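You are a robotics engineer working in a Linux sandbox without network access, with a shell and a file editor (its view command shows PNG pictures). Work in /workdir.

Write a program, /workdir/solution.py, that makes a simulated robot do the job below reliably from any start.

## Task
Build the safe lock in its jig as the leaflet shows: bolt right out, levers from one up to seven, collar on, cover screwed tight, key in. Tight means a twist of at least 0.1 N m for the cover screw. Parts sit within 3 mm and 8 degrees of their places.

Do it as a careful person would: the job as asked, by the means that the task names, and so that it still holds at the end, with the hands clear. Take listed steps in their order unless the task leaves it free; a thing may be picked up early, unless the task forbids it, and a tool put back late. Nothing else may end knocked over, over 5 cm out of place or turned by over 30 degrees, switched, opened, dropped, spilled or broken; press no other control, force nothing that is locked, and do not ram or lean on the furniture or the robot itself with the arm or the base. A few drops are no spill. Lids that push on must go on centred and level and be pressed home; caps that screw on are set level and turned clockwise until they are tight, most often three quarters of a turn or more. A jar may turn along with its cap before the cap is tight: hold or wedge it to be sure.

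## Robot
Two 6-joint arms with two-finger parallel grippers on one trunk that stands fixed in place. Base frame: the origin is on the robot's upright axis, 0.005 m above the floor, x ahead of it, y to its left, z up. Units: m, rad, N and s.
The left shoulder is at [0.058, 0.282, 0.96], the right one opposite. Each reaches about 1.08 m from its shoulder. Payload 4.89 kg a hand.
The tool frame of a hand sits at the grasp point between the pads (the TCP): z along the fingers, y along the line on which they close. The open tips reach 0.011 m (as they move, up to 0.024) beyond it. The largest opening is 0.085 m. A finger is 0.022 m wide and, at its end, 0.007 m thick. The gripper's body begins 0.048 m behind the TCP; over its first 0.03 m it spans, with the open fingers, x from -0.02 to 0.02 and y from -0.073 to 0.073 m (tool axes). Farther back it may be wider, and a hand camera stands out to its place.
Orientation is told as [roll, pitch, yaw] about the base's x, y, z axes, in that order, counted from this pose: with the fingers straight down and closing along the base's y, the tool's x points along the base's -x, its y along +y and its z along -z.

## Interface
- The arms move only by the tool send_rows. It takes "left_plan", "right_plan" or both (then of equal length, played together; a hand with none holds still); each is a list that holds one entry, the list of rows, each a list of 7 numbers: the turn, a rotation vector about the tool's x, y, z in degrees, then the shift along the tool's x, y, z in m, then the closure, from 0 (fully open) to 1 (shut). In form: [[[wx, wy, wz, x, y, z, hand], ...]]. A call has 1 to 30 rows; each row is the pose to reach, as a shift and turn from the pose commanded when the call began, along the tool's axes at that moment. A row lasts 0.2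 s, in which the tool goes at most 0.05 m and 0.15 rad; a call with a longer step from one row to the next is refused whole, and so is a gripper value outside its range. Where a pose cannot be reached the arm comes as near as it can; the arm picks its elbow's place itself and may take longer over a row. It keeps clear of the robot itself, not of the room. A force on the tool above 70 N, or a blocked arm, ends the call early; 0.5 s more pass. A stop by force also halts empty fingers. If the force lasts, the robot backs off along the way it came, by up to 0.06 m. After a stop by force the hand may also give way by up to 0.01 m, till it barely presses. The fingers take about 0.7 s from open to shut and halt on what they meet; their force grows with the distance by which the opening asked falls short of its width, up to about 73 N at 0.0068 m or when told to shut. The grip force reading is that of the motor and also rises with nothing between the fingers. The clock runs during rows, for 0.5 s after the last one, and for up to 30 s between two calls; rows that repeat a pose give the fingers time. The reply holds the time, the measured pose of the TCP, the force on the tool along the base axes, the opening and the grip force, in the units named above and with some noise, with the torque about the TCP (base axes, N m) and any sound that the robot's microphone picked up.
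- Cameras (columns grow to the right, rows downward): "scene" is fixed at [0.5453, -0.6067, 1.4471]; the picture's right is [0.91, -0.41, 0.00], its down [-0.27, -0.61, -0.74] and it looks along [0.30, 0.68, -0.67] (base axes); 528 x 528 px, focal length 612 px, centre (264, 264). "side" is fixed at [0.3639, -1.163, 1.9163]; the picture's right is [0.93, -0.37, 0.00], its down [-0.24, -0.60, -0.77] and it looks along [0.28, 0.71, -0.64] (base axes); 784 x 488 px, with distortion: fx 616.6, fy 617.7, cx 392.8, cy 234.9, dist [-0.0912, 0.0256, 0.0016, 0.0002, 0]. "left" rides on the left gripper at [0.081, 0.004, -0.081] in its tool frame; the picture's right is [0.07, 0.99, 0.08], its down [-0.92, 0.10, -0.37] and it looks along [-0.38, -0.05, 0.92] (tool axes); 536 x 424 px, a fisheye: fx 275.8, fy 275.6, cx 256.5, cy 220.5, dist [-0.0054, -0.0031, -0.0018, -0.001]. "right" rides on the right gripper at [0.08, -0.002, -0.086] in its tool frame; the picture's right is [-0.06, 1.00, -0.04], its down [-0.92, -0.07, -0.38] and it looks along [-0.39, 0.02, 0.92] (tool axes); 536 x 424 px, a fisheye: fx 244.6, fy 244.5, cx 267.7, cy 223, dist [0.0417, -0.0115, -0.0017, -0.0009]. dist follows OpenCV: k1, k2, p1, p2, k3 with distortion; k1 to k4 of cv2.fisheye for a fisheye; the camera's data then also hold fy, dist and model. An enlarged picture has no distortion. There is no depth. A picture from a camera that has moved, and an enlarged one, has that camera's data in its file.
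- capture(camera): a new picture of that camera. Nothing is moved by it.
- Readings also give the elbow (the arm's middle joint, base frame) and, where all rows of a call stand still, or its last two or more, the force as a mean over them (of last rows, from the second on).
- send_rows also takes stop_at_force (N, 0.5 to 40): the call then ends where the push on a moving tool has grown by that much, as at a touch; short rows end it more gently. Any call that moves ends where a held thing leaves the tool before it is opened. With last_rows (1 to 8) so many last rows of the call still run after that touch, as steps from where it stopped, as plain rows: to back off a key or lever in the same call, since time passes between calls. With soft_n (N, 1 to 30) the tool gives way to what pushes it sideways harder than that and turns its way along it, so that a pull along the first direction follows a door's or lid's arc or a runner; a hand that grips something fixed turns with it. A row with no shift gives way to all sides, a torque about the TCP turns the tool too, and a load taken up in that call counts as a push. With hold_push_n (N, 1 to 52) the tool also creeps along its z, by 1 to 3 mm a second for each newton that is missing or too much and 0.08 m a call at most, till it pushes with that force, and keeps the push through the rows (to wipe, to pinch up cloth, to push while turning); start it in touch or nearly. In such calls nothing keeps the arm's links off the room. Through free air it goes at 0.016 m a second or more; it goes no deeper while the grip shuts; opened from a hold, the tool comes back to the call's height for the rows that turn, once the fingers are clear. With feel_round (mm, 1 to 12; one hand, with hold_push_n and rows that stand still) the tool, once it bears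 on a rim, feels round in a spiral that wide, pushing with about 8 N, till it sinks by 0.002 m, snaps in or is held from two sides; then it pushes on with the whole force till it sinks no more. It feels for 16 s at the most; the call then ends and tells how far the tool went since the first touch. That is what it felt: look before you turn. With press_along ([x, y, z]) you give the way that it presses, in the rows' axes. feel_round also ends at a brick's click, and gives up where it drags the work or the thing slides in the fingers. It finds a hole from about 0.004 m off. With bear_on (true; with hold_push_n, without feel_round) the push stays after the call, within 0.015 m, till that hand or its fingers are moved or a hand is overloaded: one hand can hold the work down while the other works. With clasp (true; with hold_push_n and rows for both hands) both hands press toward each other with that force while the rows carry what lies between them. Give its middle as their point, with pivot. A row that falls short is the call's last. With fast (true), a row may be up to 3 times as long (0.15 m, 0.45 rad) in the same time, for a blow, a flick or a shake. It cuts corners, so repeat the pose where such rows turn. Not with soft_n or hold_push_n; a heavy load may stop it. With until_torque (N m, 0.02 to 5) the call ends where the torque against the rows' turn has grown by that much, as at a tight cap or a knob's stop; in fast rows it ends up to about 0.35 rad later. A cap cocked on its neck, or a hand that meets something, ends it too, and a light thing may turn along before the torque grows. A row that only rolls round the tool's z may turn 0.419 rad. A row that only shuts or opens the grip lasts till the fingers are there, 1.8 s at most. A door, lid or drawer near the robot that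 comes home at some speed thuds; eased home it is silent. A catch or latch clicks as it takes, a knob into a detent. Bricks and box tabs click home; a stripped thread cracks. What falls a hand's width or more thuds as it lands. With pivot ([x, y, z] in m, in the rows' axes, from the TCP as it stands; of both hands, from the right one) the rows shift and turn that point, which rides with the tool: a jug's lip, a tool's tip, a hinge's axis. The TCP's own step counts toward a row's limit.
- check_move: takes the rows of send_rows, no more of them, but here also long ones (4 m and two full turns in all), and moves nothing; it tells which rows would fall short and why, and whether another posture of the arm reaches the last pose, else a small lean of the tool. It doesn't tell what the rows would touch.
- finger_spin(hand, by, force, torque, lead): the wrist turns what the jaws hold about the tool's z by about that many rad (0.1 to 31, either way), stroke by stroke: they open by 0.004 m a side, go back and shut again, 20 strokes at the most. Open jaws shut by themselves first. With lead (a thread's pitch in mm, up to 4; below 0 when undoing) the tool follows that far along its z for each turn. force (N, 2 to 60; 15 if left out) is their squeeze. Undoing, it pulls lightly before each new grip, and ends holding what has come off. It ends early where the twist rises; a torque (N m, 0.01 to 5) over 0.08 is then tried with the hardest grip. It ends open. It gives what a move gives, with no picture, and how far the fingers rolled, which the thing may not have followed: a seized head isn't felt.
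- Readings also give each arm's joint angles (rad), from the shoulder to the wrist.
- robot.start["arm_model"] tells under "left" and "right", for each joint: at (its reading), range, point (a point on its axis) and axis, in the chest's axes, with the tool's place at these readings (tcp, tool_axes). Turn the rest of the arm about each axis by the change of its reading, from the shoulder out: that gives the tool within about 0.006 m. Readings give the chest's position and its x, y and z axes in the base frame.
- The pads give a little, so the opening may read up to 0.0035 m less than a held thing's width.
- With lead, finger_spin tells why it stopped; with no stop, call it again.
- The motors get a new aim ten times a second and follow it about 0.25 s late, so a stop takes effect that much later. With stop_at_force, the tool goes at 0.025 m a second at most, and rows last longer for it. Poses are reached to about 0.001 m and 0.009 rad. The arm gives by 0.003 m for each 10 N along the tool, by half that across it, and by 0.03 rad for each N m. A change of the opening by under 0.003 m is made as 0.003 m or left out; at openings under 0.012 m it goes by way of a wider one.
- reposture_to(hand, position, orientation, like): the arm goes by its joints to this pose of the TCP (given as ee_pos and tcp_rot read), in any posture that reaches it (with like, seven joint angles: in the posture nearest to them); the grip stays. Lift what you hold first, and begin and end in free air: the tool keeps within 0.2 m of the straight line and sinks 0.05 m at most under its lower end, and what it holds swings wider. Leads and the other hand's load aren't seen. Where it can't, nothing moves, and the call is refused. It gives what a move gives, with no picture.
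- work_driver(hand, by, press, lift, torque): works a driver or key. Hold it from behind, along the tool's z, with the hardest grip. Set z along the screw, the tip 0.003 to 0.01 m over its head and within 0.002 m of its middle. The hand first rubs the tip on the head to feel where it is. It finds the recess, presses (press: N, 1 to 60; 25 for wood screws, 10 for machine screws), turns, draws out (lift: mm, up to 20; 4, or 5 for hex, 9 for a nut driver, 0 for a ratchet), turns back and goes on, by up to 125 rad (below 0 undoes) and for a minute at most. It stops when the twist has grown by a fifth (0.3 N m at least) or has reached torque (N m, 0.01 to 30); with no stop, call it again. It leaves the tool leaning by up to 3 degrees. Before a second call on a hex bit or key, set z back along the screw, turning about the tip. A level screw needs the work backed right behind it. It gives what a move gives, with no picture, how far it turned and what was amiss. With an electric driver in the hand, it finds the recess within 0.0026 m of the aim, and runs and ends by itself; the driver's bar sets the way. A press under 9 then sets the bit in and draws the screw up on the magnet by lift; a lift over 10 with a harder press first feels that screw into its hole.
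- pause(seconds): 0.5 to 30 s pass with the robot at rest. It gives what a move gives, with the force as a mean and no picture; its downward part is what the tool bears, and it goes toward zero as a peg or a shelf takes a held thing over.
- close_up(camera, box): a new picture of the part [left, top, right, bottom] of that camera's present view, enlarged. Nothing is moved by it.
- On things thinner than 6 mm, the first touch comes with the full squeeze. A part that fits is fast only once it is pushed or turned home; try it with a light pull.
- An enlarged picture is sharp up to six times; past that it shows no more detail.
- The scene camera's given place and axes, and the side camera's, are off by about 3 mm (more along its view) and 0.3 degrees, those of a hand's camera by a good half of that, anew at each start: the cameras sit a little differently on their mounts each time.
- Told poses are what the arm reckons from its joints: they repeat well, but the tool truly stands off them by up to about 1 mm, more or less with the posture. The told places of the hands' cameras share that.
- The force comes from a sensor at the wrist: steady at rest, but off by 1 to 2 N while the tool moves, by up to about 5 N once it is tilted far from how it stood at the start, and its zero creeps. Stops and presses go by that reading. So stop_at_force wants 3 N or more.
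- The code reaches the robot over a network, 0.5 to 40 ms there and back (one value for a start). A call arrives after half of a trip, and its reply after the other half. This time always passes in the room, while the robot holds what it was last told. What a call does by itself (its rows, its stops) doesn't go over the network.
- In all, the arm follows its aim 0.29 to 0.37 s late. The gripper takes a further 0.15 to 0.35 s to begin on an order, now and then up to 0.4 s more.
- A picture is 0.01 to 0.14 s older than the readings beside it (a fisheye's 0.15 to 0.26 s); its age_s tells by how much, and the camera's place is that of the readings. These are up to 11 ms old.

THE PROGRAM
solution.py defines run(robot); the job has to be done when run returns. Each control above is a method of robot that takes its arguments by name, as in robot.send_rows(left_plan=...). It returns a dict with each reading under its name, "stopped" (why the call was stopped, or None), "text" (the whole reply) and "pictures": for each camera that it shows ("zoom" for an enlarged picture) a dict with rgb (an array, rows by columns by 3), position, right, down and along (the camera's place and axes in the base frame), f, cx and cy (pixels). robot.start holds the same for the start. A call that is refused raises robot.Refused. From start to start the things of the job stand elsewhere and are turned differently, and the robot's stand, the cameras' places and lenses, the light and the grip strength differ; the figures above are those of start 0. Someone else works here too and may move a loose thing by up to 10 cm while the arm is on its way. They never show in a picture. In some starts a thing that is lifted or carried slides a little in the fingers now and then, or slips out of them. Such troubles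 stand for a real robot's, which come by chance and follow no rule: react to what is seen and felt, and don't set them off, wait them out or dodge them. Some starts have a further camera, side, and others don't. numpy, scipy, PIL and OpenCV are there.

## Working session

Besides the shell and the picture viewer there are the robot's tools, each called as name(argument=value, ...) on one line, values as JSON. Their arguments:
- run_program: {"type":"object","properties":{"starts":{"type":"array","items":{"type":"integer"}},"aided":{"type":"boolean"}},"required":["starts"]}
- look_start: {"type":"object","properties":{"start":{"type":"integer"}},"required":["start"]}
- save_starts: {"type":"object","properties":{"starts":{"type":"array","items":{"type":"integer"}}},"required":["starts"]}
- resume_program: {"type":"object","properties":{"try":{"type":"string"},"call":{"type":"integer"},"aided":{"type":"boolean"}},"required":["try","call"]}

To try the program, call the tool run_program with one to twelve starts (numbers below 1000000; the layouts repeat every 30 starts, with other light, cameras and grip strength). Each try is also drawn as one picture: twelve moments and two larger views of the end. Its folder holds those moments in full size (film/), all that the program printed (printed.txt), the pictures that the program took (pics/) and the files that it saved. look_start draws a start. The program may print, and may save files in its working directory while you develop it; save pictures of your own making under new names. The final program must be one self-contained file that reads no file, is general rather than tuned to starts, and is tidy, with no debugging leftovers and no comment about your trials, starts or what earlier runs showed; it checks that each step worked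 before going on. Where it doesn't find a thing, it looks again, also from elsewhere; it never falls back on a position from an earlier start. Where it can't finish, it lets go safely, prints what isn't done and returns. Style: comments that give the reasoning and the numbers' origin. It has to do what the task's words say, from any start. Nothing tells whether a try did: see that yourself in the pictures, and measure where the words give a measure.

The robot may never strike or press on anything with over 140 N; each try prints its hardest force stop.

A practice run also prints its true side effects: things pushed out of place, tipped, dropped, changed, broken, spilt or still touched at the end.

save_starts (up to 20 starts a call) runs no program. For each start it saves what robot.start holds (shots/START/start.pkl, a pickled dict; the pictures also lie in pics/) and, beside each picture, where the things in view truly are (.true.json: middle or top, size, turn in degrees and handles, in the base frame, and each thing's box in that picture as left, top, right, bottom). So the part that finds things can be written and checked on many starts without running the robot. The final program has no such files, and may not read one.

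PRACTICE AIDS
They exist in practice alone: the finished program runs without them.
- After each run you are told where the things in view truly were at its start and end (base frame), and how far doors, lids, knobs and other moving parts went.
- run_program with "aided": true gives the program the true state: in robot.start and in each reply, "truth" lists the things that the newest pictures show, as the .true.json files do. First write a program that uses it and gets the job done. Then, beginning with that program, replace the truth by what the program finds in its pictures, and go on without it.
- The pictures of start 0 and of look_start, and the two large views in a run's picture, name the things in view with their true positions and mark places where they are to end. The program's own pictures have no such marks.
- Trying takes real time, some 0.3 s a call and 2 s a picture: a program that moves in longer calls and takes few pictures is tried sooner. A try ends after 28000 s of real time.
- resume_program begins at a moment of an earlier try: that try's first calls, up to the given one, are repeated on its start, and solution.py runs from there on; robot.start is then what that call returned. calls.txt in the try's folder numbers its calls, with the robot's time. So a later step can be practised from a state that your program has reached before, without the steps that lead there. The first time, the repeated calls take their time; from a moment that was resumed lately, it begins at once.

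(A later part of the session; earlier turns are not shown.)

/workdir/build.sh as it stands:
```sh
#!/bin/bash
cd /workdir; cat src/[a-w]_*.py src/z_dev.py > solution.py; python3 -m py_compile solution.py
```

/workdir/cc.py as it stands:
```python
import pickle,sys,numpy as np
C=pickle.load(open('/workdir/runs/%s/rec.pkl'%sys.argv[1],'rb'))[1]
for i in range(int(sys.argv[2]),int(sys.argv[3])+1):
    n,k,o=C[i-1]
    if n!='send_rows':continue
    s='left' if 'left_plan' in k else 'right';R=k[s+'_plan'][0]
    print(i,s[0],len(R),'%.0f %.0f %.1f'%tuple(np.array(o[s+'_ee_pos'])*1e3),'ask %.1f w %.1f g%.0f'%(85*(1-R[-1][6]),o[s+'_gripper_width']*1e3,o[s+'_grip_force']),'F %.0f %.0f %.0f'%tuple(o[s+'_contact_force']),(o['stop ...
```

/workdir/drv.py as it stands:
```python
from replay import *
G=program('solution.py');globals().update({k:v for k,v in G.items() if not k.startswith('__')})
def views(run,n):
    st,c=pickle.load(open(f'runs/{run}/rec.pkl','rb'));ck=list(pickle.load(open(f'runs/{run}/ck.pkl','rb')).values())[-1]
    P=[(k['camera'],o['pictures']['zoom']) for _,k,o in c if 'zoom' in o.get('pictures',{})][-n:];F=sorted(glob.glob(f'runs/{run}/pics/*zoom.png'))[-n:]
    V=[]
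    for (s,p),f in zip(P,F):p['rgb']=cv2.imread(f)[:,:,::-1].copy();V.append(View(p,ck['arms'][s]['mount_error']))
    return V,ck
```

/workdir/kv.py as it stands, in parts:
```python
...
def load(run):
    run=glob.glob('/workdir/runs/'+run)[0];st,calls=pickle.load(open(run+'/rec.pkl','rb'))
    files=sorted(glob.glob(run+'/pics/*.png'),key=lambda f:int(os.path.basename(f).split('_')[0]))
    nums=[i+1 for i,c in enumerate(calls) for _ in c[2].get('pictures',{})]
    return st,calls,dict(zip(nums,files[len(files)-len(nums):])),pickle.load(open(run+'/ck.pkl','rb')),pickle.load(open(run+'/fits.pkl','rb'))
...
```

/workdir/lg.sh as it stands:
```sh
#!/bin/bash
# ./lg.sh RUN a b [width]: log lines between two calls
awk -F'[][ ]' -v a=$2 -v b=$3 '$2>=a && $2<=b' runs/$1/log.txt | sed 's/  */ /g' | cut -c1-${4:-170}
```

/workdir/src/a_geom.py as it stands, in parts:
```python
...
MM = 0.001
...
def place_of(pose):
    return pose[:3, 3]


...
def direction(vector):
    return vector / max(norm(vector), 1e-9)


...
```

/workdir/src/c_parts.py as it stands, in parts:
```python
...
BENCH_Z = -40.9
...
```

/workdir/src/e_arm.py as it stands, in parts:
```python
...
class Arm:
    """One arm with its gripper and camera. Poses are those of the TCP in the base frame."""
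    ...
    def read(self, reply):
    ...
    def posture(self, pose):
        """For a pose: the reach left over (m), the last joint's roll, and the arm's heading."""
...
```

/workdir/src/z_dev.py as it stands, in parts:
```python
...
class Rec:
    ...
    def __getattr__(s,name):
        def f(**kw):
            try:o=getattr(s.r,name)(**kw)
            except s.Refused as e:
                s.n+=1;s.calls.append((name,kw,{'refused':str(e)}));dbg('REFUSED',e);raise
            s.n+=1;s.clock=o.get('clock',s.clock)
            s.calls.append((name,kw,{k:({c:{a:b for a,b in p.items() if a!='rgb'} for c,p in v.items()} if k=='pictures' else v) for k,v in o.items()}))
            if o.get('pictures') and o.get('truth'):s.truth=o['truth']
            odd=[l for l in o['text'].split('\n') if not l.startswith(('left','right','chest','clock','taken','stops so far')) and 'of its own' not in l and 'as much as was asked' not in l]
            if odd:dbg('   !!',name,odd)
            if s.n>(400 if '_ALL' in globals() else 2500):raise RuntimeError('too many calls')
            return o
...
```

run_program(starts=[120,121,122,123,125,126,127,130,131,132,133,137], aided=true)

```text
start 120: the program ran to its end; ended at 926 s after 469 calls; force stops 0; side effects: none; picture: runs/042_start120/film.png
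truly, at the start (base frame, m): red marked lever middle [0.839, 0.174, 0.755], turned -79.0 degrees; white marked lever middle [0.797, 0.279, 0.755], turned 90.0 degrees; green marked lever middle [0.792, 0.175, 0.755], turned -96.0 degrees; yellow marked lever middle [0.849, 0.266, 0.755], turned -88.0 degrees; blue marked lever middle [0.727, 0.183, 0.755], turned 84.0 degrees; orange marked lever middle [0.905, 0.256, 0.755], turned -82.0 degrees; black marked lever middle [0.74, 0.256, 0.755], turned -88.0 degrees; lever collar middle [0.897, 0.17, 0.755], turned -93.0 degrees; lock bolt middle [0.623, -0.166, 0.747], turned -91.0 degrees; lock cover middle [0.761, -0.227, 0.743], turned -150.0 degrees; safe key middle [0.902, -0.196, 0.786], turned -93.0 degrees; cover screw middle [0.896, -0.24, 0.764], turned -93.0 degrees; cover screw middle [0.894, -0.285, 0.764], turned -93.0 degrees; stubby screwdriver middle [0.83, -0.376, 0.752], turned -51.0 degrees
truly, at the end (base frame, m): red marked lever middle [0.84, -0.012, 0.755], turned -93.0 degrees; white marked lever middle [0.838, -0.012, 0.758], turned -93.0 degrees; green marked lever middle [0.841, -0.012, 0.76], turned -92.0 degrees; yellow marked lever middle [0.839, -0.011, 0.763], turned -93.0 degrees; blue marked lever middle [0.841, -0.011, 0.765], turned -93.0 degrees; orange marked lever middle [0.839, -0.011, 0.768], turned -93.0 degrees; black marked lever middle [0.841, -0.012, 0.77], turned -93.0 degrees; lever collar middle [0.843, 0.014, 0.773], turned 70.0 degrees; lock bolt middle [0.84, -0.039, 0.763], turned -93.0 degrees; lock cover middle [0.833, -0.022, 0.784], turned -93.0 degrees; safe key middle [0.811, -0.02, 0.796], turned -93.0 degrees; cover screw middle [0.861, -0.073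, 0.775], turned 80.0 degrees; cover screw middle [0.806, 0.03, 0.775], turned 127.0 degrees; stubby screwdriver middle [0.832, -0.374, 0.752], turned -50.0 degrees
The lock is built.

start 121: the program ran to its end; ended at 2132 s after 1260 calls; force stops 0; side effects: none; picture: runs/042_start121/film.png
truly, at the start (base frame, m): red marked lever middle [0.861, 0.138, 0.754], turned -95.0 degrees; white marked lever middle [0.804, 0.142, 0.754], turned -97.0 degrees; green marked lever middle [0.874, 0.225, 0.754], turned -96.0 degrees; yellow marked lever middle [0.761, 0.238, 0.754], turned -99.0 degrees; blue marked lever middle [0.924, 0.201, 0.753], turned -99.0 degrees; orange marked lever middle [0.813, 0.231, 0.754], turned -97.0 degrees; black marked lever middle [0.758, 0.141, 0.754], turned -85.0 degrees; lever collar middle [0.921, 0.137, 0.755], turned -95.0 degrees; lock bolt middle [0.641, -0.224, 0.746], turned -103.0 degrees; lock cover middle [0.752, -0.252, 0.742], turned 79.0 degrees; safe key middle [0.916, -0.231, 0.784], turned -95.0 degrees; cover screw middle [0.907, -0.274, 0.762], turned -95.0 degrees; cover screw middle [0.904, -0.317, 0.762], turned -95.0 degrees; stubby screwdriver middle [0.829, -0.375, 0.751], turned 25.0 degrees
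truly, at the end (base frame, m): red marked lever middle [0.858, -0.044, 0.754], turned -94.0 degrees; white marked lever middle [0.857, -0.044, 0.756], turned -94.0 degrees; green marked lever middle [0.859, -0.045, 0.759], turned -95.0 degrees; yellow marked lever middle [0.857, -0.044, 0.761], turned -95.0 degrees; blue marked lever middle [0.858, -0.044, 0.763], turned -95.0 degrees; orange marked lever middle [0.857, -0.044, 0.766], turned -95.0 degrees; black marked lever middle [0.858, -0.045, 0.768], turned -95.0 degrees; lever collar middle [0.861, -0.019, 0.771], turned 66.0 degrees; lock bolt middle [0.857, -0.07, 0.762], turned -95.0 degrees; lock cover middle [0.851, -0.053, 0.782], turned -95.0 degrees; safe key middle [0.83, -0.052, 0.794], turned -95.0 degrees; cover screw middle [0.826, -0.003, 0.773], turned -35.0 degrees; cover screw middle [0.876, -0.103, 0.773], turned 142.0 degrees; stubby screwdriver middle [0.829, -0.376, 0.751], turned 28.0 degrees
The lock is built.

start 122: the program ran to its end; ended at 3388 s after 1234 calls; force stops 0; side effects: none; picture: runs/042_start122/film.png
truly, at the start (base frame, m): red marked lever middle [0.774, 0.35, 0.751], turned -98.0 degrees; white marked lever middle [0.819, 0.433, 0.751], turned -85.0 degrees; green marked lever middle [0.765, 0.424, 0.751], turned -91.0 degrees; yellow marked lever middle [0.715, 0.416, 0.751], turned -80.0 degrees; blue marked lever middle [0.878, 0.438, 0.751], turned -86.0 degrees; orange marked lever middle [0.823, 0.334, 0.751], turned -82.0 degrees; black marked lever middle [0.718, 0.324, 0.751], turned -85.0 degrees; lever collar middle [0.886, 0.338, 0.752], turned -85.0 degrees; lock bolt middle [0.725, -0.045, 0.744], turned -68.0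 degrees; lock cover middle [0.847, -0.086, 0.739], turned 96.0 degrees; safe key middle [0.941, -0.026, 0.782], turned -85.0 degrees; cover screw middle [0.941, -0.069, 0.76], turned -85.0 degrees; cover screw middle [0.944, -0.112, 0.76], turned -85.0 degrees
truly, at the end (base frame, m): red marked lever middle [0.854, 0.15, 0.752], turned -84.0 degrees; white marked lever middle [0.852, 0.149, 0.754], turned -85.0 degrees; green marked lever middle [0.854, 0.15, 0.756], turned -85.0 degrees; yellow marked lever middle [0.853, 0.15, 0.759], turned -85.0 degrees; blue marked lever middle [0.855, 0.149, 0.761], turned -85.0 degrees; orange marked lever middle [0.853, 0.15, 0.763], turned -86.0 degrees; black marked lever middle [0.854, 0.149, 0.766], turned -86.0 degrees; lock bolt middle [0.857, 0.124, 0.759], turned -85.0 degrees; lock cover middle [0.849, 0.139, 0.78], turned -85.0 degrees; safe key middle [0.827, 0.137, 0.791], turned -85.0 degrees; cover screw middle [0.815, 0.185, 0.771], turned 81.0 degrees; cover screw middle [0.882, 0.094, 0.771], turned 125.0 degrees; stubby screwdriver middle [0.828, -0.258, 0.748], turned -12.0 degrees
Stopped: not found: key.
Not done: key is not in place.

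start 123: the program ran to its end; ended at 2035 s after 1119 calls; force stops 0; side effects: none; picture: runs/042_start123/film.png
truly, at the start (base frame, m): red marked lever middle [0.797, 0.21, 0.76], turned -88.0 degrees; white marked lever middle [0.736, 0.31, 0.76], turned 83.0 degrees; green marked lever middle [0.852, 0.216, 0.76], turned -91.0 degrees; yellow marked lever middle [0.795, 0.316, 0.76], turned 93.0 degrees; blue marked lever middle [0.909, 0.288, 0.76], turned -90.0 degrees; orange marked lever middle [0.855, 0.291, 0.76], turned -91.0 degrees; black marked lever middle [0.739, 0.208, 0.76], turned -86.0 degrees; lever collar middle [0.911, 0.213, 0.761], turned -88.0 degrees; lock bolt middle [0.664, -0.215, 0.753], turned -82.0 degrees; lock cover middle [0.757, -0.185, 0.749], turned -67.0 degrees; safe key middle [0.945, -0.151, 0.792], turned -88.0 degrees; cover screw middle [0.943, -0.196, 0.77], turned -88.0 degrees; cover screw middle [0.944, -0.241, 0.77], turned -88.0 degrees; stubby screwdriver middle [0.783, -0.359, 0.758], turned -63.0 degrees
truly, at the end (base frame, m): red marked lever middle [0.869, 0.027, 0.761], turned -88.0 degrees; white marked lever middle [0.868, 0.027, 0.764], turned -88.0 degrees; green marked lever middle [0.87, 0.027, 0.766], turned -89.0 degrees; yellow marked lever middle [0.868, 0.027, 0.768], turned -89.0 degrees; blue marked lever middle [0.869, 0.027, 0.771], turned -89.0 degrees; orange marked lever middle [0.868, 0.027, 0.773], turned -89.0 degrees; black marked lever middle [0.869, 0.027, 0.776], turned -88.0 degrees; lever collar middle [0.87, 0.052, 0.779], turned -47.0 degrees; lock bolt middle [0.871, 0.0, 0.769], turned -89.0 degrees; lock cover middle [0.862, 0.017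, 0.79], turned -88.0 degrees; safe key middle [0.84, 0.017, 0.802], turned -88.0 degrees; cover screw middle [0.831, 0.066, 0.781], turned -110.0 degrees; cover screw middle [0.894, -0.032, 0.781], turned -135.0 degrees; stubby screwdriver middle [0.783, -0.359, 0.758], turned -63.0 degrees
The lock is built.

start 125: the program ran to its end; ended at 4815 s after 1918 calls; force stops 0; side effects: none; picture: runs/042_start125/film.png
truly, at the start (base frame, m): red marked lever middle [0.869, 0.086, 0.754], turned -74.0 degrees; white marked lever middle [0.924, 0.174, 0.754], turned -100.0 degrees; green marked lever middle [0.917, 0.095, 0.754], turned -86.0 degrees; yellow marked lever middle [0.817, 0.196, 0.754], turned -95.0 degrees; blue marked lever middle [0.817, 0.113, 0.754], turned -102.0 degrees; orange marked lever middle [0.872, 0.191, 0.754], turned -95.0 degrees; black marked lever middle [0.978, 0.161, 0.754], turned -107.0 degrees; lever collar middle [0.977, 0.08, 0.754], turned -95.0 degrees; lock bolt middle [0.718, -0.306, 0.746], turned -133.0 degrees; lock cover middle [0.865, -0.319, 0.742], turned 74.0 degrees; safe key middle [0.967, -0.288, 0.783], turned -95.0 degrees; cover screw middle [0.959, -0.33, 0.762], turned -95.0 degrees; cover screw middle [0.955, -0.372, 0.762], turned -95.0 degrees
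truly, at the end (base frame, m): red marked lever middle [0.912, -0.1, 0.754], turned -93.0 degrees; white marked lever middle [0.91, -0.1, 0.756], turned -94.0 degrees; green marked lever middle [0.913, -0.1, 0.758], turned -96.0 degrees; yellow marked lever middle [0.911, -0.1, 0.761], turned -96.0 degrees; blue marked lever middle [0.913, -0.101, 0.763], turned -95.0 degrees; orange marked lever middle [0.911, -0.1, 0.765], turned -95.0 degrees; black marked lever middle [0.912, -0.101, 0.768], turned -94.0 degrees; lever collar middle [0.921, -0.061, 0.757], turned 15.0 degrees; lock bolt middle [0.911, -0.126, 0.761], turned -95.0 degrees; lock cover middle [0.865, -0.319, 0.742], turned 74.0 degrees; safe key middle [0.967, -0.288, 0.783], turned -95.0 degrees; cover screw middle [0.959, -0.33, 0.762], turned -95.0 degrees; cover screw middle [0.955, -0.372, 0.762], turned -95.0 degrees; stubby screwdriver middle [0.913, -0.512, 0.75], turned -79.0 degrees
Stopped: the collar would not go in its place.
Not done: collar is not in place; cover is not in place; screw 1 is not in place; screw 2 is not in place; key is not in place; screw 1 is not tight; screw 2 is not tight.

start 126: the program ran to its end; ended at 1824 s after 1026 calls; force stops 0; side effects: none; picture: runs/042_start126/film.png
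truly, at the start (base frame, m): red marked lever middle [0.804, 0.176, 0.763], turned -81.0 degrees; white marked lever middle [0.857, 0.273, 0.763], turned -85.0 degrees; green marked lever middle [0.857, 0.198, 0.763], turned -77.0 degrees; yellow marked lever middle [0.746, 0.266, 0.763], turned -94.0 degrees; blue marked lever middle [0.757, 0.192, 0.763], turned -100.0 degrees; orange marked lever middle [0.81, 0.268, 0.763], turned -81.0 degrees; black marked lever middle [0.916, 0.259, 0.763], turned -93.0 degrees; lever collar middle [0.92, 0.176, 0.764], turned -91.0 degrees; lock bolt middle [0.71, -0.218, 0.756], turned 66.0 degrees; lock cover middle [0.833, -0.246, 0.751], turned -65.0 degrees; safe key middle [0.941, -0.189, 0.795], turned -91.0 degrees
truly, at the end (base frame, m): red marked lever middle [0.871, -0.008, 0.764], turned -91.0 degrees; white marked lever middle [0.87, -0.008, 0.766], turned -91.0 degrees; green marked lever middle [0.872, -0.009, 0.769], turned -91.0 degrees; yellow marked lever middle [0.87, -0.008, 0.771], turned -91.0 degrees; blue marked lever middle [0.871, -0.008, 0.774], turned -91.0 degrees; orange marked lever middle [0.87, -0.008, 0.776], turned -91.0 degrees; black marked lever middle [0.871, -0.009, 0.779], turned -91.0 degrees; lever collar middle [0.872, 0.018, 0.782], turned -21.0 degrees; lock bolt middle [0.872, -0.035, 0.772], turned -91.0 degrees; lock cover middle [0.865, -0.019, 0.793], turned -91.0 degrees; safe key middle [0.842, -0.018, 0.805], turned -91.0 degrees; cover screw middle [0.894, -0.068, 0.784], turned 55.0 degrees; stubby screwdriver middle [0.801, -0.434, 0.76], turned 67.0 degrees
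The lock is built.

start 127: the program ran to its end; ended at 1798 s after 945 calls; force stops 0; side effects: none; picture: runs/042_start127/film.png
truly, at the start (base frame, m): red marked lever middle [0.928, 0.28, 0.75], turned -92.0 degrees; white marked lever middle [0.873, 0.293, 0.75], turned -96.0 degrees; green marked lever middle [0.761, 0.229, 0.75], turned 76.0 degrees; yellow marked lever middle [0.762, 0.31, 0.75], turned -95.0 degrees; blue marked lever middle [0.817, 0.293, 0.75], turned -91.0 degrees; orange marked lever middle [0.804, 0.208, 0.75], turned -85.0 degrees; black marked lever middle [0.867, 0.215, 0.75], turned 82.0 degrees; lever collar middle [0.923, 0.196, 0.751], turned -95.0 degrees; lock bolt middle [0.687, -0.078, 0.743], turned -134.0 degrees; lock cover middle [0.834, -0.164, 0.738], turned -99.0 degrees; safe key middle [0.917, -0.171, 0.781], turned -95.0 degrees; cover screw middle [0.909, -0.215, 0.759], turned -95.0 degrees; cover screw middle [0.905, -0.259, 0.759], turned -95.0 degrees; stubby screwdriver middle [0.804, -0.355, 0.747], turned -25.0 degrees
truly, at the end (base frame, m): red marked lever middle [0.859, 0.015, 0.75], turned -95.0 degrees; white marked lever middle [0.858, 0.015, 0.753], turned -95.0 degrees; green marked lever middle [0.861, 0.015, 0.755], turned -95.0 degrees; yellow marked lever middle [0.859, 0.016, 0.757], turned -95.0 degrees; blue marked lever middle [0.86, 0.014, 0.76], turned -94.0 degrees; orange marked lever middle [0.859, 0.015, 0.762], turned -95.0 degrees; black marked lever middle [0.86, 0.015, 0.765], turned -95.0 degrees; lever collar middle [0.863, 0.04, 0.768], turned -55.0 degrees; lock bolt middle [0.858, -0.012, 0.758], turned -95.0 degrees; lock cover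 middle [0.852, 0.006, 0.779], turned -95.0 degrees; safe key middle [0.83, 0.008, 0.791], turned -95.0 degrees; cover screw middle [0.827, 0.057, 0.77], turned 116.0 degrees; cover screw middle [0.878, -0.046, 0.77], turned 84.0 degrees; stubby screwdriver middle [0.803, -0.358, 0.747], turned -28.0 degrees
The lock is built.

start 130: the program ran to its end; ended at 1845 s after 947 calls; force stops 0; side effects: none; picture: runs/042_start130/film.png
truly, at the start (base frame, m): red marked lever middle [0.808, 0.224, 0.764], turned -90.0 degrees; white marked lever middle [0.864, 0.217, 0.764], turned 89.0 degrees; green marked lever middle [0.762, 0.317, 0.764], turned -96.0 degrees; yellow marked lever middle [0.814, 0.299, 0.764], turned 78.0 degrees; blue marked lever middle [0.871, 0.294, 0.764], turned 74.0 degrees; orange marked lever middle [0.931, 0.295, 0.764], turned 90.0 degrees; black marked lever middle [0.752, 0.229, 0.764], turned -95.0 degrees; lever collar middle [0.92, 0.199, 0.764], turned -96.0 degrees; lock bolt middle [0.653, -0.219, 0.757], turned 103.0 degrees; lock cover middle [0.776, -0.2, 0.752], turned -101.0 degrees; safe key middle [0.904, -0.166, 0.796], turned -96.0 degrees
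truly, at the end (base frame, m): red marked lever middle [0.852, 0.021, 0.764], turned -96.0 degrees; white marked lever middle [0.851, 0.02, 0.767], turned -97.0 degrees; green marked lever middle [0.854, 0.021, 0.769], turned -97.0 degrees; yellow marked lever middle [0.852, 0.021, 0.772], turned -97.0 degrees; blue marked lever middle [0.853, 0.021, 0.774], turned -97.0 degrees; orange marked lever middle [0.852, 0.021, 0.777], turned -97.0 degrees; black marked lever middle [0.853, 0.021, 0.779], turned -96.0 degrees; lever collar middle [0.857, 0.046, 0.783], turned 34.0 degrees; lock bolt middle [0.851, -0.006, 0.772], turned -96.0 degrees; lock cover middle [0.844, 0.011, 0.794], turned -96.0 degrees; safe key middle [0.823, 0.013, 0.806], turned -96.0 degrees; cover screw middle [0.87, -0.041, 0.784], turned 47.0 degrees; stubby screwdriver middle [0.881, -0.368, 0.761], turned 27.0 degrees
The lock is built.

start 131: the program ran to its end; ended at 2307 s after 1381 calls; force stops 0; side effects: none; picture: runs/042_start131/film.png
truly, at the start (base frame, m): red marked lever middle [0.743, 0.246, 0.76], turned -95.0 degrees; white marked lever middle [0.791, 0.361, 0.76], turned -84.0 degrees; green marked lever middle [0.805, 0.276, 0.76], turned -72.0 degrees; yellow marked lever middle [0.687, 0.35, 0.76], turned -83.0 degrees; blue marked lever middle [0.849, 0.367, 0.76], turned -84.0 degrees; orange marked lever middle [0.736, 0.355, 0.76], turned -84.0 degrees; black marked lever middle [0.692, 0.25, 0.76], turned -84.0 degrees; lever collar middle [0.861, 0.267, 0.761], turned -84.0 degrees; lock bolt middle [0.671, -0.234, 0.752], turned -85.0 degrees; lock cover middle [0.789, -0.163, 0.748], turned -90.0 degrees; safe key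 middle [0.925, -0.096, 0.789], turned -84.0 degrees; cover screw middle [0.925, -0.138, 0.768], turned -84.0 degrees; cover screw middle [0.929, -0.18, 0.768], turned -84.0 degrees
truly, at the end (base frame, m): red marked lever middle [0.832, 0.078, 0.76], turned -84.0 degrees; white marked lever middle [0.831, 0.078, 0.762], turned -84.0 degrees; green marked lever middle [0.834, 0.077, 0.764], turned -83.0 degrees; yellow marked lever middle [0.832, 0.078, 0.767], turned -84.0 degrees; blue marked lever middle [0.833, 0.077, 0.769], turned -84.0 degrees; orange marked lever middle [0.832, 0.077, 0.771], turned -83.0 degrees; black marked lever middle [0.833, 0.078, 0.774], turned -84.0 degrees; lever collar middle [0.831, 0.102, 0.777], turned 94.0 degrees; lock bolt middle [0.836, 0.054, 0.767], turned -84.0 degrees; lock cover middle [0.826, 0.068, 0.787], turned -84.0 degrees; safe key middle [0.923, -0.097, 0.789], turned -83.0 degrees; cover screw middle [0.794, 0.111, 0.784], turned 124.0 degrees; cover screw middle [0.86, 0.024, 0.784], turned -36.0 degrees
Stopped: screw 1 would not come tight.
Not done: key is not in place; screw 1 is not tight; screw 2 is not tight; the screwdriver is not back.

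start 132: the program ran to its end; ended at 1364 s after 610 calls; force stops 0; side effects: none; picture: runs/042_start132/film.png
truly, at the start (base frame, m): red marked lever middle [0.853, 0.281, 0.761], turned -96.0 degrees; white marked lever middle [0.849, 0.199, 0.761], turned -105.0 degrees; green marked lever middle [0.794, 0.284, 0.761], turned 93.0 degrees; yellow marked lever middle [0.9, 0.289, 0.761], turned 98.0 degrees; blue marked lever middle [0.737, 0.286, 0.761], turned 87.0 degrees; orange marked lever middle [0.737, 0.196, 0.761], turned 87.0 degrees; black marked lever middle [0.793, 0.185, 0.761], turned -96.0 degrees; lever collar middle [0.9, 0.181, 0.762], turned -92.0 degrees; lock bolt middle [0.641, -0.307, 0.753], turned 59.0 degrees; lock cover middle [0.776, -0.279, 0.749], turned -180.0 degrees; safe key middle [0.913, -0.186, 0.792], turned -92.0 degrees; cover screw middle [0.907, -0.23, 0.77], turned -92.0 degrees; cover screw middle [0.905, -0.273, 0.77], turned -92.0 degrees; stubby screwdriver middle [0.872, -0.424, 0.758], turned 63.0 degrees
truly, at the end (base frame, m): red marked lever middle [0.641, 0.008, 0.746], turned -100.0 degrees; white marked lever middle [0.639, 0.008, 0.748], turned -100.0 degrees; green marked lever middle [0.642, 0.007, 0.75], turned -99.0 degrees; yellow marked lever middle [0.64, 0.008, 0.753], turned -100.0 degrees; blue marked lever middle [0.641, 0.008, 0.755], turned -100.0 degrees; orange marked lever middle [0.639, 0.007, 0.758], turned -100.0 degrees; black marked lever middle [0.64, 0.007, 0.76], turned -100.0 degrees; lever collar middle [0.854, 0.04, 0.764], turned 169.0 degrees; lock bolt middle [0.638, -0.019, 0.753], turned -100.0 degrees; lock cover middle [0.776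, -0.279, 0.749], turned -180.0 degrees; safe key middle [0.913, -0.186, 0.792], turned -92.0 degrees; cover screw middle [0.907, -0.23, 0.77], turned -92.0 degrees; cover screw middle [0.905, -0.273, 0.77], turned -92.0 degrees; stubby screwdriver middle [0.872, -0.424, 0.758], turned 63.0 degrees
Stopped: the collar would not go in its place.
Not done: bolt is not in place; lever 1 is not in place; lever 2 is not in place; lever 3 is not in place; lever 4 is not in place; lever 5 is not in place; lever 6 is not in place; lever 7 is not in place; collar is not in place; cover is not in place; screw 1 is not in place; screw 2 is not in place; key is not in place; screw 1 is not tight; screw 2 is not tight.

start 133: the program ran to its end; ended at 1673 s after 730 calls; force stops 0; side effects: none; picture: runs/042_start133/film.png
truly, at the start (base frame, m): red marked lever middle [0.826, 0.12, 0.767], turned -91.0 degrees; white marked lever middle [0.89, 0.218, 0.767], turned -92.0 degrees; green marked lever middle [0.828, 0.209, 0.767], turned -96.0 degrees; yellow marked lever middle [0.776, 0.219, 0.767], turned -92.0 degrees; blue marked lever middle [0.886, 0.134, 0.767], turned 84.0 degrees; orange marked lever middle [0.938, 0.201, 0.767], turned 81.0 degrees; black marked lever middle [0.77, 0.143, 0.767], turned -93.0 degrees; lever collar middle [0.94, 0.118, 0.768], turned -91.0 degrees; lock bolt middle [0.733, -0.133, 0.76], turned -102.0 degrees; lock cover middle [0.838, -0.27, 0.755], turned -73.0 degrees; safe key middle [0.956, -0.248, 0.799], turned -91.0 degrees; cover screw middle [0.951, -0.337, 0.777], turned -91.0 degrees
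truly, at the end (base frame, m): red marked lever middle [0.888, -0.066, 0.768], turned -91.0 degrees; white marked lever middle [0.887, -0.066, 0.771], turned -92.0 degrees; green marked lever middle [0.889, -0.066, 0.773], turned -91.0 degrees; yellow marked lever middle [0.888, -0.066, 0.776], turned -91.0 degrees; blue marked lever middle [0.889, -0.066, 0.778], turned -91.0 degrees; orange marked lever middle [0.888, -0.066, 0.781], turned -91.0 degrees; black marked lever middle [0.888, -0.066, 0.783], turned -91.0 degrees; lever collar middle [0.89, -0.04, 0.786], turned -5.0 degrees; lock bolt middle [0.889, -0.093, 0.776], turned -91.0 degrees; lock cover middle [1.044, -0.257, 0.755], turned -101.0 degrees; safe key middle [0.958, -0.247, 0.799], turned -91.0 degrees; cover screw middle [1.035, -0.123, 0.752], turned -10.0 degrees; cover screw middle [0.951, -0.337, 0.777], turned -91.0 degrees; stubby screwdriver middle [0.916, -0.386, 0.764], turned -6.0 degrees
Stopped: the screw 1 is out of reach.
Not done: screw 1 is not in place; screw 2 is not in place; key is not in place; screw 1 is not tight; screw 2 is not tight.

start 137: the program ran to its end; ended at 1155 s after 570 calls; force stops 0; side effects: none; picture: runs/042_start137/film.png
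truly, at the start (base frame, m): red marked lever middle [0.736, 0.164, 0.75], turned 94.0 degrees; white marked lever middle [0.844, 0.244, 0.75], turned -90.0 degrees; green marked lever middle [0.845, 0.14, 0.75], turned -95.0 degrees; yellow marked lever middle [0.738, 0.246, 0.75], turned -88.0 degrees; blue marked lever middle [0.901, 0.238, 0.75], turned -90.0 degrees; orange marked lever middle [0.79, 0.237, 0.75], turned -93.0 degrees; black marked lever middle [0.794, 0.158, 0.75], turned 84.0 degrees; lever collar middle [0.903, 0.144, 0.751], turned -90.0 degrees; lock bolt middle [0.674, -0.325, 0.743], turned 62.0 degrees; lock cover middle [0.824, -0.285, 0.738], turned 22.0 degrees; safe key middle [0.928, -0.221, 0.782], turned -90.0 degrees; cover screw middle [0.925, -0.266, 0.76], turned -90.0 degrees; cover screw middle [0.925, -0.311, 0.76], turned -90.0 degrees; stubby screwdriver middle [0.899, -0.419, 0.747], turned -20.0 degrees
truly, at the end (base frame, m): red marked lever middle [0.856, -0.041, 0.751], turned -90.0 degrees; white marked lever middle [0.854, -0.041, 0.753], turned -89.0 degrees; green marked lever middle [0.857, -0.041, 0.756], turned -90.0 degrees; yellow marked lever middle [0.856, -0.041, 0.758], turned -90.0 degrees; blue marked lever middle [0.857, -0.04, 0.761], turned -90.0 degrees; orange marked lever middle [0.855, -0.041, 0.763], turned -90.0 degrees; black marked lever middle [0.856, -0.041, 0.766], turned -90.0 degrees; lever collar middle [0.857, -0.015, 0.769], turned -29.0 degrees; lock bolt middle [0.858, -0.068, 0.759], turned -90.0 degrees; lock cover middle [0.849, -0.051, 0.78], turned -90.0 degrees; safe key middle [0.827, -0.05, 0.792], turned -90.0 degrees; cover screw middle [0.819, -0.001, 0.771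], turned 84.0 degrees; cover screw middle [0.88, -0.101, 0.771], turned 109.0 degrees; stubby screwdriver middle [0.898, -0.415, 0.747], turned -18.0 degrees
The lock is built.
```

```bash
cd /workdir; python3 sv.py '042*' | cut -c1-330
```

```text
## 042_start120
 [469 926s] END scale 1
## 042_start121
 184 DROP collar: b371,367 e.93 FOUND@205(0mm t0/0) gripl4 OK <294 !! send_rows ['heard: thud']> 
 295 DROP driver: b1254,785,40,35 e.73 FOUND@315(4mm t82/42) pinchr26 gripr0 gripr0 
 1174 DROP key: b1331,1251,74 e.66 FOUND@1195(1mm t90/90) pinchr7 handover-key missed-seat missed-seat missed-seat OK 
 [1260 2132s] END scale
## 042_start122
 62 SLIP: b199,146,56 e.89 FOUND@83(0mm t0/0) gripr0 OK 
 168 SLIP: b2204,1835,67,51 e.96 FOUND@189(0mm t1/0) gripl8 OK closely#87=.30 b354,42 e.80 FOUND@258(1mm t0/0) 
 268 DROP collar: b35,34 e.37 e.41 none e.57 FOUND@306(0mm t1/0) gripl3 
 321 DROP cover: b97 e.91 FOUND@341(0mm t0/0) gripl5 OK at_load#170=.33 
 597 retake-[-8.59 closely#173=.42 b72,63 none e.80 FOUND@626(3mm t83/0) gripr-1 gripr0 
 838 DROP key: b87 none e.54 none e.55 e.34 none none e.35 e.46 e.38 none e.49 e.34 e.28 none e.35 none e.39 e.36 e.31 e.39 none e.24 none e.37 e.33 e.28 none none e.34 e.27 none e.41 none e.31 none e.29 e.34 e.33 e.34 none e.35 e.40 e.36 e.37 none none e.35 none e.37 none e.37 e.36 e.41 e.40 none none e.39 e.40 e.43 none e.29 e
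 [1234 3388s] END scale
## 042_start123
closely#23=.14 b959 e.90 FOUND@77(0mm t1/0) at_load#71=.46 
 215 DROP collar: b468,378,32 e.83 FOUND@236(1mm t0/180) gripl3 OK 
 284 DROP screw 1: b355,78 e.68 FOUND@304(0mm t77/78) pinchl10 handover-screw OK 
 340 DROP screw 2: b234,32 e.82 FOUND@361(0mm t78/78) pinchr8 handover-screw hand_over#121=.48 OK at_load#212=.36 at_load#261=.36 
 977 retake-[-4.29 gripr-1 gripr0 OK 
 [1119 2035s] END scale
## 042_start125
 84 missed-seat at_load#36=.39 OK at_load#77=.24 
 183 set-down b820 e.88 FOUND@208(1mm t1/0) gripr8 
 224 SLIP: b e.87 FOUND@244(0mm t0/0) gripl1 
 254 DROP collar: b e.42 e.43 e.43 e.27 none e.34 e.34 e.38 e.43 none e.37 e.39 e.39 e.39 none e.40 e.46 e.42 e.36 none e.37 e.39 e.54 e.35 none e.37 e.59 FOUND@440(221mm t84/125) gripl1 closely#92=.32 b e.40 e.39 e.40 e.38 none e.42 e.40 e.39 e.43 none e.47 e.46 e.57 FOUND@544(222mm t97/125) gripl1 closely#94=.19 b e.39 e.38 e.
 [1918 4815s] END scale
## 042_start126
 94 missed-seat missed-seat OK 
 226 DROP collar: b426,384,41,39,34 e.91 FOUND@246(0mm t1/0) gripl4 OK 
 336 DROP driver: b1313,43,33 e.88 FOUND@356(2mm t82/0) gripr1 retake-[-4.74 gripr0 set-down b1567,45,37 e.84 FOUND@992(2mm t83/22) gripr-0 gripr0 OK 
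 [1026 1824s] END scale
## 042_start127
at_load#54=.47 
 210 DROP cover: b2703,354,32 e.89 FOUND@231(0mm t0/0) gripr0 OK 
 259 SLIP: b e.58 FOUND@279(1mm t77/78) pinchr28 set-down b367 e.62 FOUND@313(1mm t78/78) pinchr8 handover-screw OK <350 !! send_rows ['heard: thud']> 
 351 DROP screw 2: b36 e.66 FOUND@371(1mm t78/78) pinchr16 handover-screw OK 
 [945 1798s] END scale 
## 042_start130
 70 missed-seat OK 
 196 DROP collar: b346,345,36 e.90 FOUND@217(1mm t1/0) gripl4 OK shoot_bolt#94=.48 closely#97=.03 b3077,2387,87,34 e.92 FOUND@268(0mm t0/0) 
 294 DROP screw 1: b37 none e.67 FOUND@318(1mm t77/78) pinchr9 handover-screw OK at_load#218=.45 
 730 retake-[-4.84 gripr-1 closely#252=.49 b36 none e.79 FOUND@884(4mm t83/0) gripr0 
 894 DROP key: b986,292,38 e.70 FOUND@915(0mm t90/90) pinchr8 handover-key OK 
 [947 1845s] END scale 
## 042_start131
<63 !! send_rows ['heard: thud']> 
 64 DROP bolt: b513,247,115 e.90 FOUND@85(0mm t90/90) pinchr6 handover-bolt OK 
 234 DROP collar: b363,353,60 e.84 FOUND@255(0mm t1/0) gripl5 OK 
 303 DROP screw 1: b88,57 e.35 e.35 none e.37 e.34 e.36 e.38 none e.27 e.34 none e.36 e.42 e.37 none e.33 e.35 e.33 e.53 none e.67 FOUND@446(2mm t79/78) gripl3 OK <474 !! send_rows ['heard: thud']> 
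 475 DROP screw 2: b162,145,74 e.63 FOUND@496(1mm t78/78) pinchr64 drag-2.0 b239,234,124 e.64 FOUND@523(0mm t78/78) pinchr62 drag-1.6 b186,160,54 e.64 FOUND@551(0mm t78/78) pinchr63 drag-0.8 b238,210,62 e.72 FOUND@578(0mm t76/78) gripr49 drag-0.0 b310,254,60 e.62 FOUND@605(0mm t76/78) gripr21 drag-0.0 b280,261,65 e.60 FOUND@633(
 710 DROP driver: b1644,832,74,69 e.76 FOUND@731(3mm t82/78) pinchr138 no-hold pinchr142 no-hold pinchr144 no-hold pinchr148 no-hold pinchr151 no-hold pinchr152 no-hold pinchr155 no-hold pinchr157 no-hold pinchr160 no-hold pinchr162 no-hold pinchr165 no-hold pinchr167 no-hold pinchr169 no-hold pinchr173 no-hold pinchr173 no-hold
 [1381 2307s] END scale
## 042_start132
 188 DROP collar: b63 e.43 e.25 e.50 none e.48 e.55 FOUND@242(60mm t94/90) gripl31 pile-out gripr-0 set-down b106,61,58,54 e.76 FOUND@277(0mm t90/90) pinchl61 drag-30.7 b124,83,65,39 e.60 FOUND@303(1mm t89/90) pinchl62 drag-31.2 b117,87,70,57,49 e.83 FOUND@328(0mm t90/90) pinchl62 drag-30.6 b112,95,91,76,60 e.67 FOUND@354(0mm t9
 [610 1364s] END scale 
## 042_start133
 145 SLIP: b2008,1779,53 e.98 FOUND@165(0mm t0/0) pinchl28 set-down b1548,38 e.98 FOUND@199(0mm t1/0) gripr8 OK 
 224 set-down b1673 e.95 FOUND@249(0mm t1/0) gripr8 OK 
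 292 SLIP: b435,380 e.93 FOUND@312(0mm t0/0) gripl5 OK 
 342 SLIP: b e.92 FOUND@363(0mm t0/0) gripr1 OK 
 390 DROP screw 1: b953,656,252 e.36 e.35 e.35 none e.38 e.30 e.35 e.33 none e.69 FOUND@471(1mm t75/78) pinchr29 no-hold pinchr34 b916,777,336,41 e.37 e.34 e.31 none e.73 FOUND@527(0mm t79/78) gripr346 drag-1.6 b874,840,255,36,32 e.37 e.35 e.36 e.35 none e.73 FOUND@588(0mm t79/78) gripr253 drag-1.6 b899,712,136 e.38 e.36 e.35 e.
 [730 1673s] END scale 
## 042_start137
 64 DROP bolt: b3135 e.85 FOUND@84(0mm t1/0) gripr1 OK at_load#165=.47 <522 !! send_rows ['the right forearm leant on something, up to 73 N', 'hardest press of base, trunk or arm so far:> <523 !! send_rows ['hardest press of base, trunk or arm so far: 73 N']> <524 !! send_rows ['hardest press of base, trunk or arm so far: 73 N']
 [570 1155s] END scale 
```

```bash
cd /workdir; ./lg.sh 042_start137 515 550 190 | grep -v "'hardest press" ; grep -n "leant" runs/*/log.txt | cut -c1-200; python3 cc.py 042_start137 516 530; python3 - <<'E'
import pickle,numpy as np
C=pickle.load(open('/workdir/runs/042_start137/rec.pkl','rb'))[1]
for i in range(518,528):
    o=C[i-1][2]
    if 'right_joint angles' in o:print(i,o['right_joint angles'],o['right_tcp_rot'],o['right_elbow'])
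print(C[521][2]['text'][-600:])
E
```

```text
[515 1041s] stroke wring 0.36 [-0.02 0.08 2.38] w 33.6 yaw 19
[516 1043s] stroke wring 0.42 [0.54 0.69 3.1 ] w 33.6 yaw 14
[517 1044s] stroke eased -0.02
[517 1044s] stroke end [ 0.24 -1.33 10.24] [0.2 1.2 3.6] T-0.02 yaw 16
[519 1046s] stroke free -0.01 [-0.01 0.27 -0.7 ] [(771, 84.0), (771, 109.0)]
[519 1046s] ===== driver
[523 1062s] touch z 770.20 F 0.4
[524 1064s] touch z 769.10 F 0.3
[525 1065s] touch z 768.00 F 0.5
[526 1066s] touch z 768.00 F 1.0
[529 1070s] fit#172 look_closely sup 0.30 (944.7 -435.7 752.4 y-19.8 t83.0) moved 0.9mm 0.5deg
[540 1090s] NOTE blots []
[544 1100s] leads ['0.81', '0.81', '0.49', '0.43', '0.42']
runs/042_start137/log.txt:432:[522 1061s]    !! send_rows ['the right forearm leant on something, up to 73 N', 'hardest press of base, trunk or arm so far: 73 N', 'stopped in row 29 (right hand): the 
516 r 5 875 -103 863.7 ask 22.8 w 33.6 g53 F 0 1 3 
517 r 2 875 -103 863.7 ask 22.8 w 33.6 g53 F 0 1 4 
518 r 7 875 -103 875.6 ask 22.8 w 33.6 g53 F -0 1 -1 
520 r 30 863 -406 809.2 ask 22.8 w 33.6 g53 F 0 1 -1 
521 r 1 863 -407 783.8 ask 22.8 w 33.6 g53 F -0 0 -1 
522 r 29 865 -407 771.3 ask 22.8 w 33.6 g53 F -0 0 -1 row 29 the arm was blocked 
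523 r 3 865 -407 770.2 ask 22.8 w 33.6 g53 F -0 0 -0 
524 r 3 865 -407 769.1 ask 22.8 w 33.6 g53 F -1 1 -1 
525 r 3 865 -407 768.0 ask 22.8 w 33.6 g53 F -1 1 0 
526 r 3 865 -407 768.0 ask 22.8 w 33.6 g53 F -1 0 1 
527 r 3 865 -407 768.0 ask 38.0 w 37.5 g0 F -1 1 1 
528 r 7 853 -403 805.3 ask 38.0 w 37.5 g0 F -0 1 -0 
530 r 30 801 -61 1000.6 ask 38.0 w 37.5 g0 F -0 1 0 
518 [0.209, 0.869, 0.0, 1.171, 2.459, 1.543, -0.066] [-0.002, -0.417, 0.283] [0.3761, -0.3459, 1.2339]
520 [-0.084, 0.991, 0.0, 1.642, 3.641, 1.794, -2.967] [-0.059, 1.023, 2.726] [0.415, -0.4431, 1.1929]
521 [-0.084, 1.042, 0.0, 1.627, 3.676, 1.792, -2.967] [-0.059, 1.021, 2.726] [0.426, -0.444, 1.1739]
522 [-0.084, 1.075, 0.0, 1.607, 3.698, 1.794, -2.967] [-0.065, 1.03, 2.723] [0.4328, -0.445, 1.162]
523 [-0.084, 1.079, 0.0, 1.606, 3.7, 1.794, -2.967] [-0.065, 1.03, 2.723] [0.434, -0.445, 1.161]
524 [-0.084, 1.08, 0.0, 1.606, 3.702, 1.794, -2.967] [-0.065, 1.03, 2.723] [0.4341, -0.4451, 1.1599]
525 [-0.084, 1.082, 0.0, 1.604, 3.704, 1.794, -2.967] [-0.065, 1.03, 2.723] [0.4351, -0.4451, 1.159]
526 [-0.084, 1.082, 0.0, 1.604, 3.704, 1.794, -2.967] [-0.065, 1.03, 2.723] [0.4351, -0.4451, 1.159]
527 [-0.084, 1.082, 0.0, 1.604, 3.704, 1.794, -2.967] [-0.065, 1.03, 2.723] [0.4351, -0.4451, 1.159]
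]
right_torque: [0.01, -0.09, -0.01]
right_gripper_width: 0.0336
right_grip_force: 52.9
right_joint angles: [-0.084, 1.075, 0.0, 1.607, 3.698, 1.794, -2.967]
right_elbow: [0.4328, -0.445, 1.162]
right joints allow a turn about the tool's z of: [5.934, 0.0]
the right forearm leant on something, up to 73 N
chest position: [0.0, -0.0002, 0.9601]
chest axes: [[1.0, 0.0, 0.0], [0.0, 1.0, 0.0], [0.0, 0.0, 1.0]]
hardest press of base, trunk or arm so far: 73 N
stops so far: 1
stopped in row 29 (right hand): the arm was blocked (forearm on something outside); the commanded pose is now the measured one
```

View /workdir/runs/042_start137/film.png

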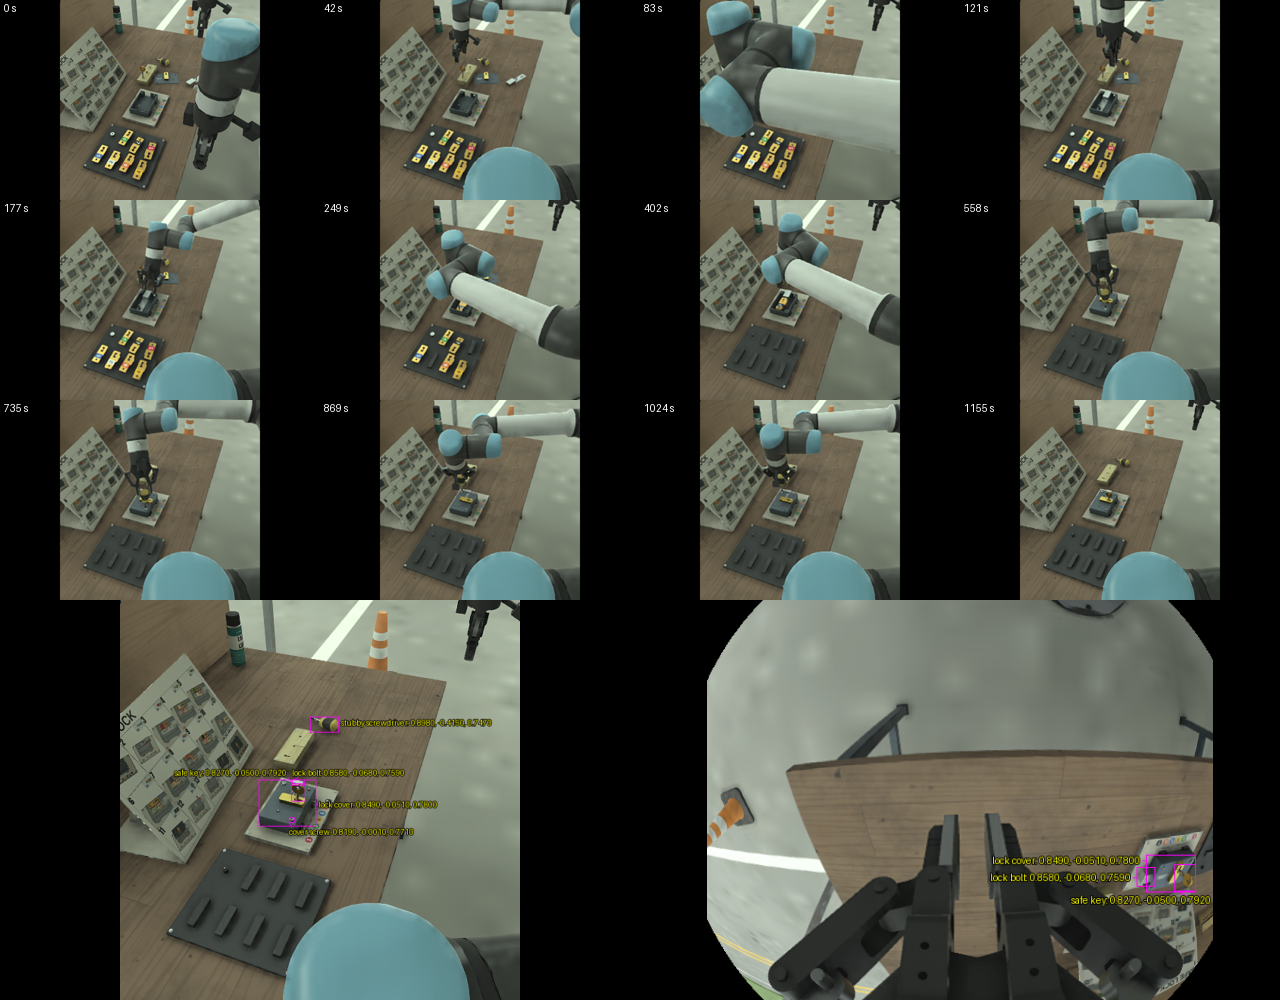

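```bash
cd /workdir && ./build.sh && cat > w1.py <<'E'
from drv import *
out=[]
for r in sorted(sum([glob.glob('runs/'+a) for a in sys.argv[1:]],[])):
    try:st,C=pickle.load(open(r+'/rec.pkl','rb'));ck=list(pickle.load(open(r+'/ck.pkl','rb')).values())[-1]
    except:continue
    top=ck['things']['jig']['pose'][2,3]+BENCH_Z*ck['scale']*MM
    class R:start=st
    best=(9,)
    for s in('left','right'):
        a=Arm(R,s)
        for i,(n,k,o) in enumerate(C):
            if s+'_plan' in k and s+'_ee_pos' in o:
                a.read(o);p=a.pose
                if p[2,2]<-.95:continue
                w=place_of(p)-a.hand_length*p[:3,2];h=a.posture(p)[2];l=direction(np.cross(p[:3,2],[-np.sin(h),np.cos(h),0]));e=w-a.wrist_link*l
                best=min(best,(round(e[2]-top,3),round(w[2]-top,3),round(e[0],2),i+1,s[0],round(a.posture(p)[1],2),o[s+'_joint angles'][6]))
    out.append((best,r[5:]))
for o in sorted(out)[:14]:print(*o[0],o[1])
print(a.hand_length,a.wrist_link,a.roll_limit)
E
python3 w1.py '02[5-9]*' '03*' '04*'; grep "grip driver" runs/042_start137/log.txt | cut -c1-200; ./lg.sh 042_start137 540 556 150
```

```text
0.062 0.148 0.54 683 r 2.96 -2.96 027_start2
0.067 0.149 0.53 939 r 2.84 -2.834 034_start67
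0.076 0.15 0.61 733 r -2.66 2.663 042_start130
0.077 0.162 0.62 525 r 2.97 -2.967 042_start137
0.081 0.159 0.62 729 r -2.86 2.859 035_start108
0.082 0.145 0.43 709 r -2.36 2.358 035_start99
0.085 0.159 0.54 350 r -2.63 2.627 036_start91
0.088 0.168 0.61 492 r 2.98 -2.983 035_start107
0.09 0.168 0.46 311 l -2.77 -2.768 029_start15
0.092 0.172 0.61 302 r 3.01 -3.009 034_start64
0.093 0.17 0.61 552 r 2.91 -2.909 035_start105
0.093 0.173 0.61 428 r 3.01 -3.012 029_start4
0.094 0.174 0.62 271 r 2.99 -2.988 027_start13
0.094 0.174 0.62 314 r 2.99 -2.995 035_start103
0.24198002 0.09993806281965045 3.05433
[290 495s] grip driver right cost -1.2 {'point': array([-11.  ,   0.  ,  71.64]), 'yaw': 3.142, 'width': 0.035, 'pitch': 1.047, 'opening': 0.045, 'cost': -1.236}
[540 1090s] NOTE blots []
[541 1093s] !! send_rows ['hardest press of base, trunk or arm so far: 73 N']
[542 1097s] !! send_rows ['hardest press of base, trunk or arm so far: 73 N']
[543 1100s] !! send_rows ['hardest press of base, trunk or arm so far: 73 N']
[544 1100s] leads ['0.81', '0.81', '0.49', '0.43', '0.42']
[545 1105s] !! send_rows ['hardest press of base, trunk or arm so far: 73 N']
[546 1106s] !! send_rows ['hardest press of base, trunk or arm so far: 73 N']
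[548 1113s] !! send_rows ['hardest press of base, trunk or arm so far: 73 N']
[549 1114s] !! send_rows ['hardest press of base, trunk or arm so far: 73 N']
[550 1116s] !! send_rows ['hardest press of base, trunk or arm so far: 73 N']
[551 1116s] astray driver 0 3 sup 0.85 (943.4 -430.8 737.6 y4.9 t82.9) credit 1.00 room -0.9
[551 1116s] fit#173 _t sup 0.75 (943.4 -430.8 737.6 y4.9 t82.9) moved 0.0mm 0.0deg
[551 1116s] NOTE astray driver True 15.3s err [ 1. -0.9 -3.6] yaw 5/-18 tilt 83/0
[551 1116s] ===== key
[551 1116s] grip key right cost 0.0 {'point': array([ 0. , 0. , 65.93]), 'yaw': 1.571, 'width': 0.004, 'opening': 0.016}
[552 1123s] !! send_rows ['hardest press of base, trunk or arm so far: 73 N']
[553 1123s] fit#174 look_closely sup 0.97 (930.4 -220.9 736.1 y-89.9 t2.1) moved 0.5mm 0.4deg
[554 1124s] !! send_rows ['hardest press of base, trunk or arm so far: 73 N']
[555 1128s] !! send_rows ['hardest press of base, trunk or arm so far: 73 N']
[556 1129s] !! send_rows ['hardest press of base, trunk or arm so far: 73 N']
[556 1129s] gripped key width 3.9 of 3.9 52.7 [-0.02 1.08 -0.03]
```

```bash
cd /workdir && cat > solution.py <<'E'
import numpy as np
def run(robot):
    for c in ('scene','side'):
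        try:
            p=robot.capture(camera=c)['pictures'][c]
            d=np.array([.66,-.38,.8])-p['position'];u=p['cx']+p['f']*(d@p['right'])/(d@p['along']);v=p['cy']+p['f']*(d@p['down'])/(d@p['along'])
            h,w=p['rgb'].shape[:2];robot.close_up(camera=c,box=[int(max(0,u-120)),int(max(0,v-120)),int(min(w,u+120)),int(min(h,v+120))])
        except Exception as e:print(e)
    print(robot.pause(seconds=1)['text'][-300:])
    robot.reposture_to(hand='left',position=[.62,.1,.86],orientation=[-1.2,0,0])
    robot.capture(camera='left')
E
```

```text
(no output)
```

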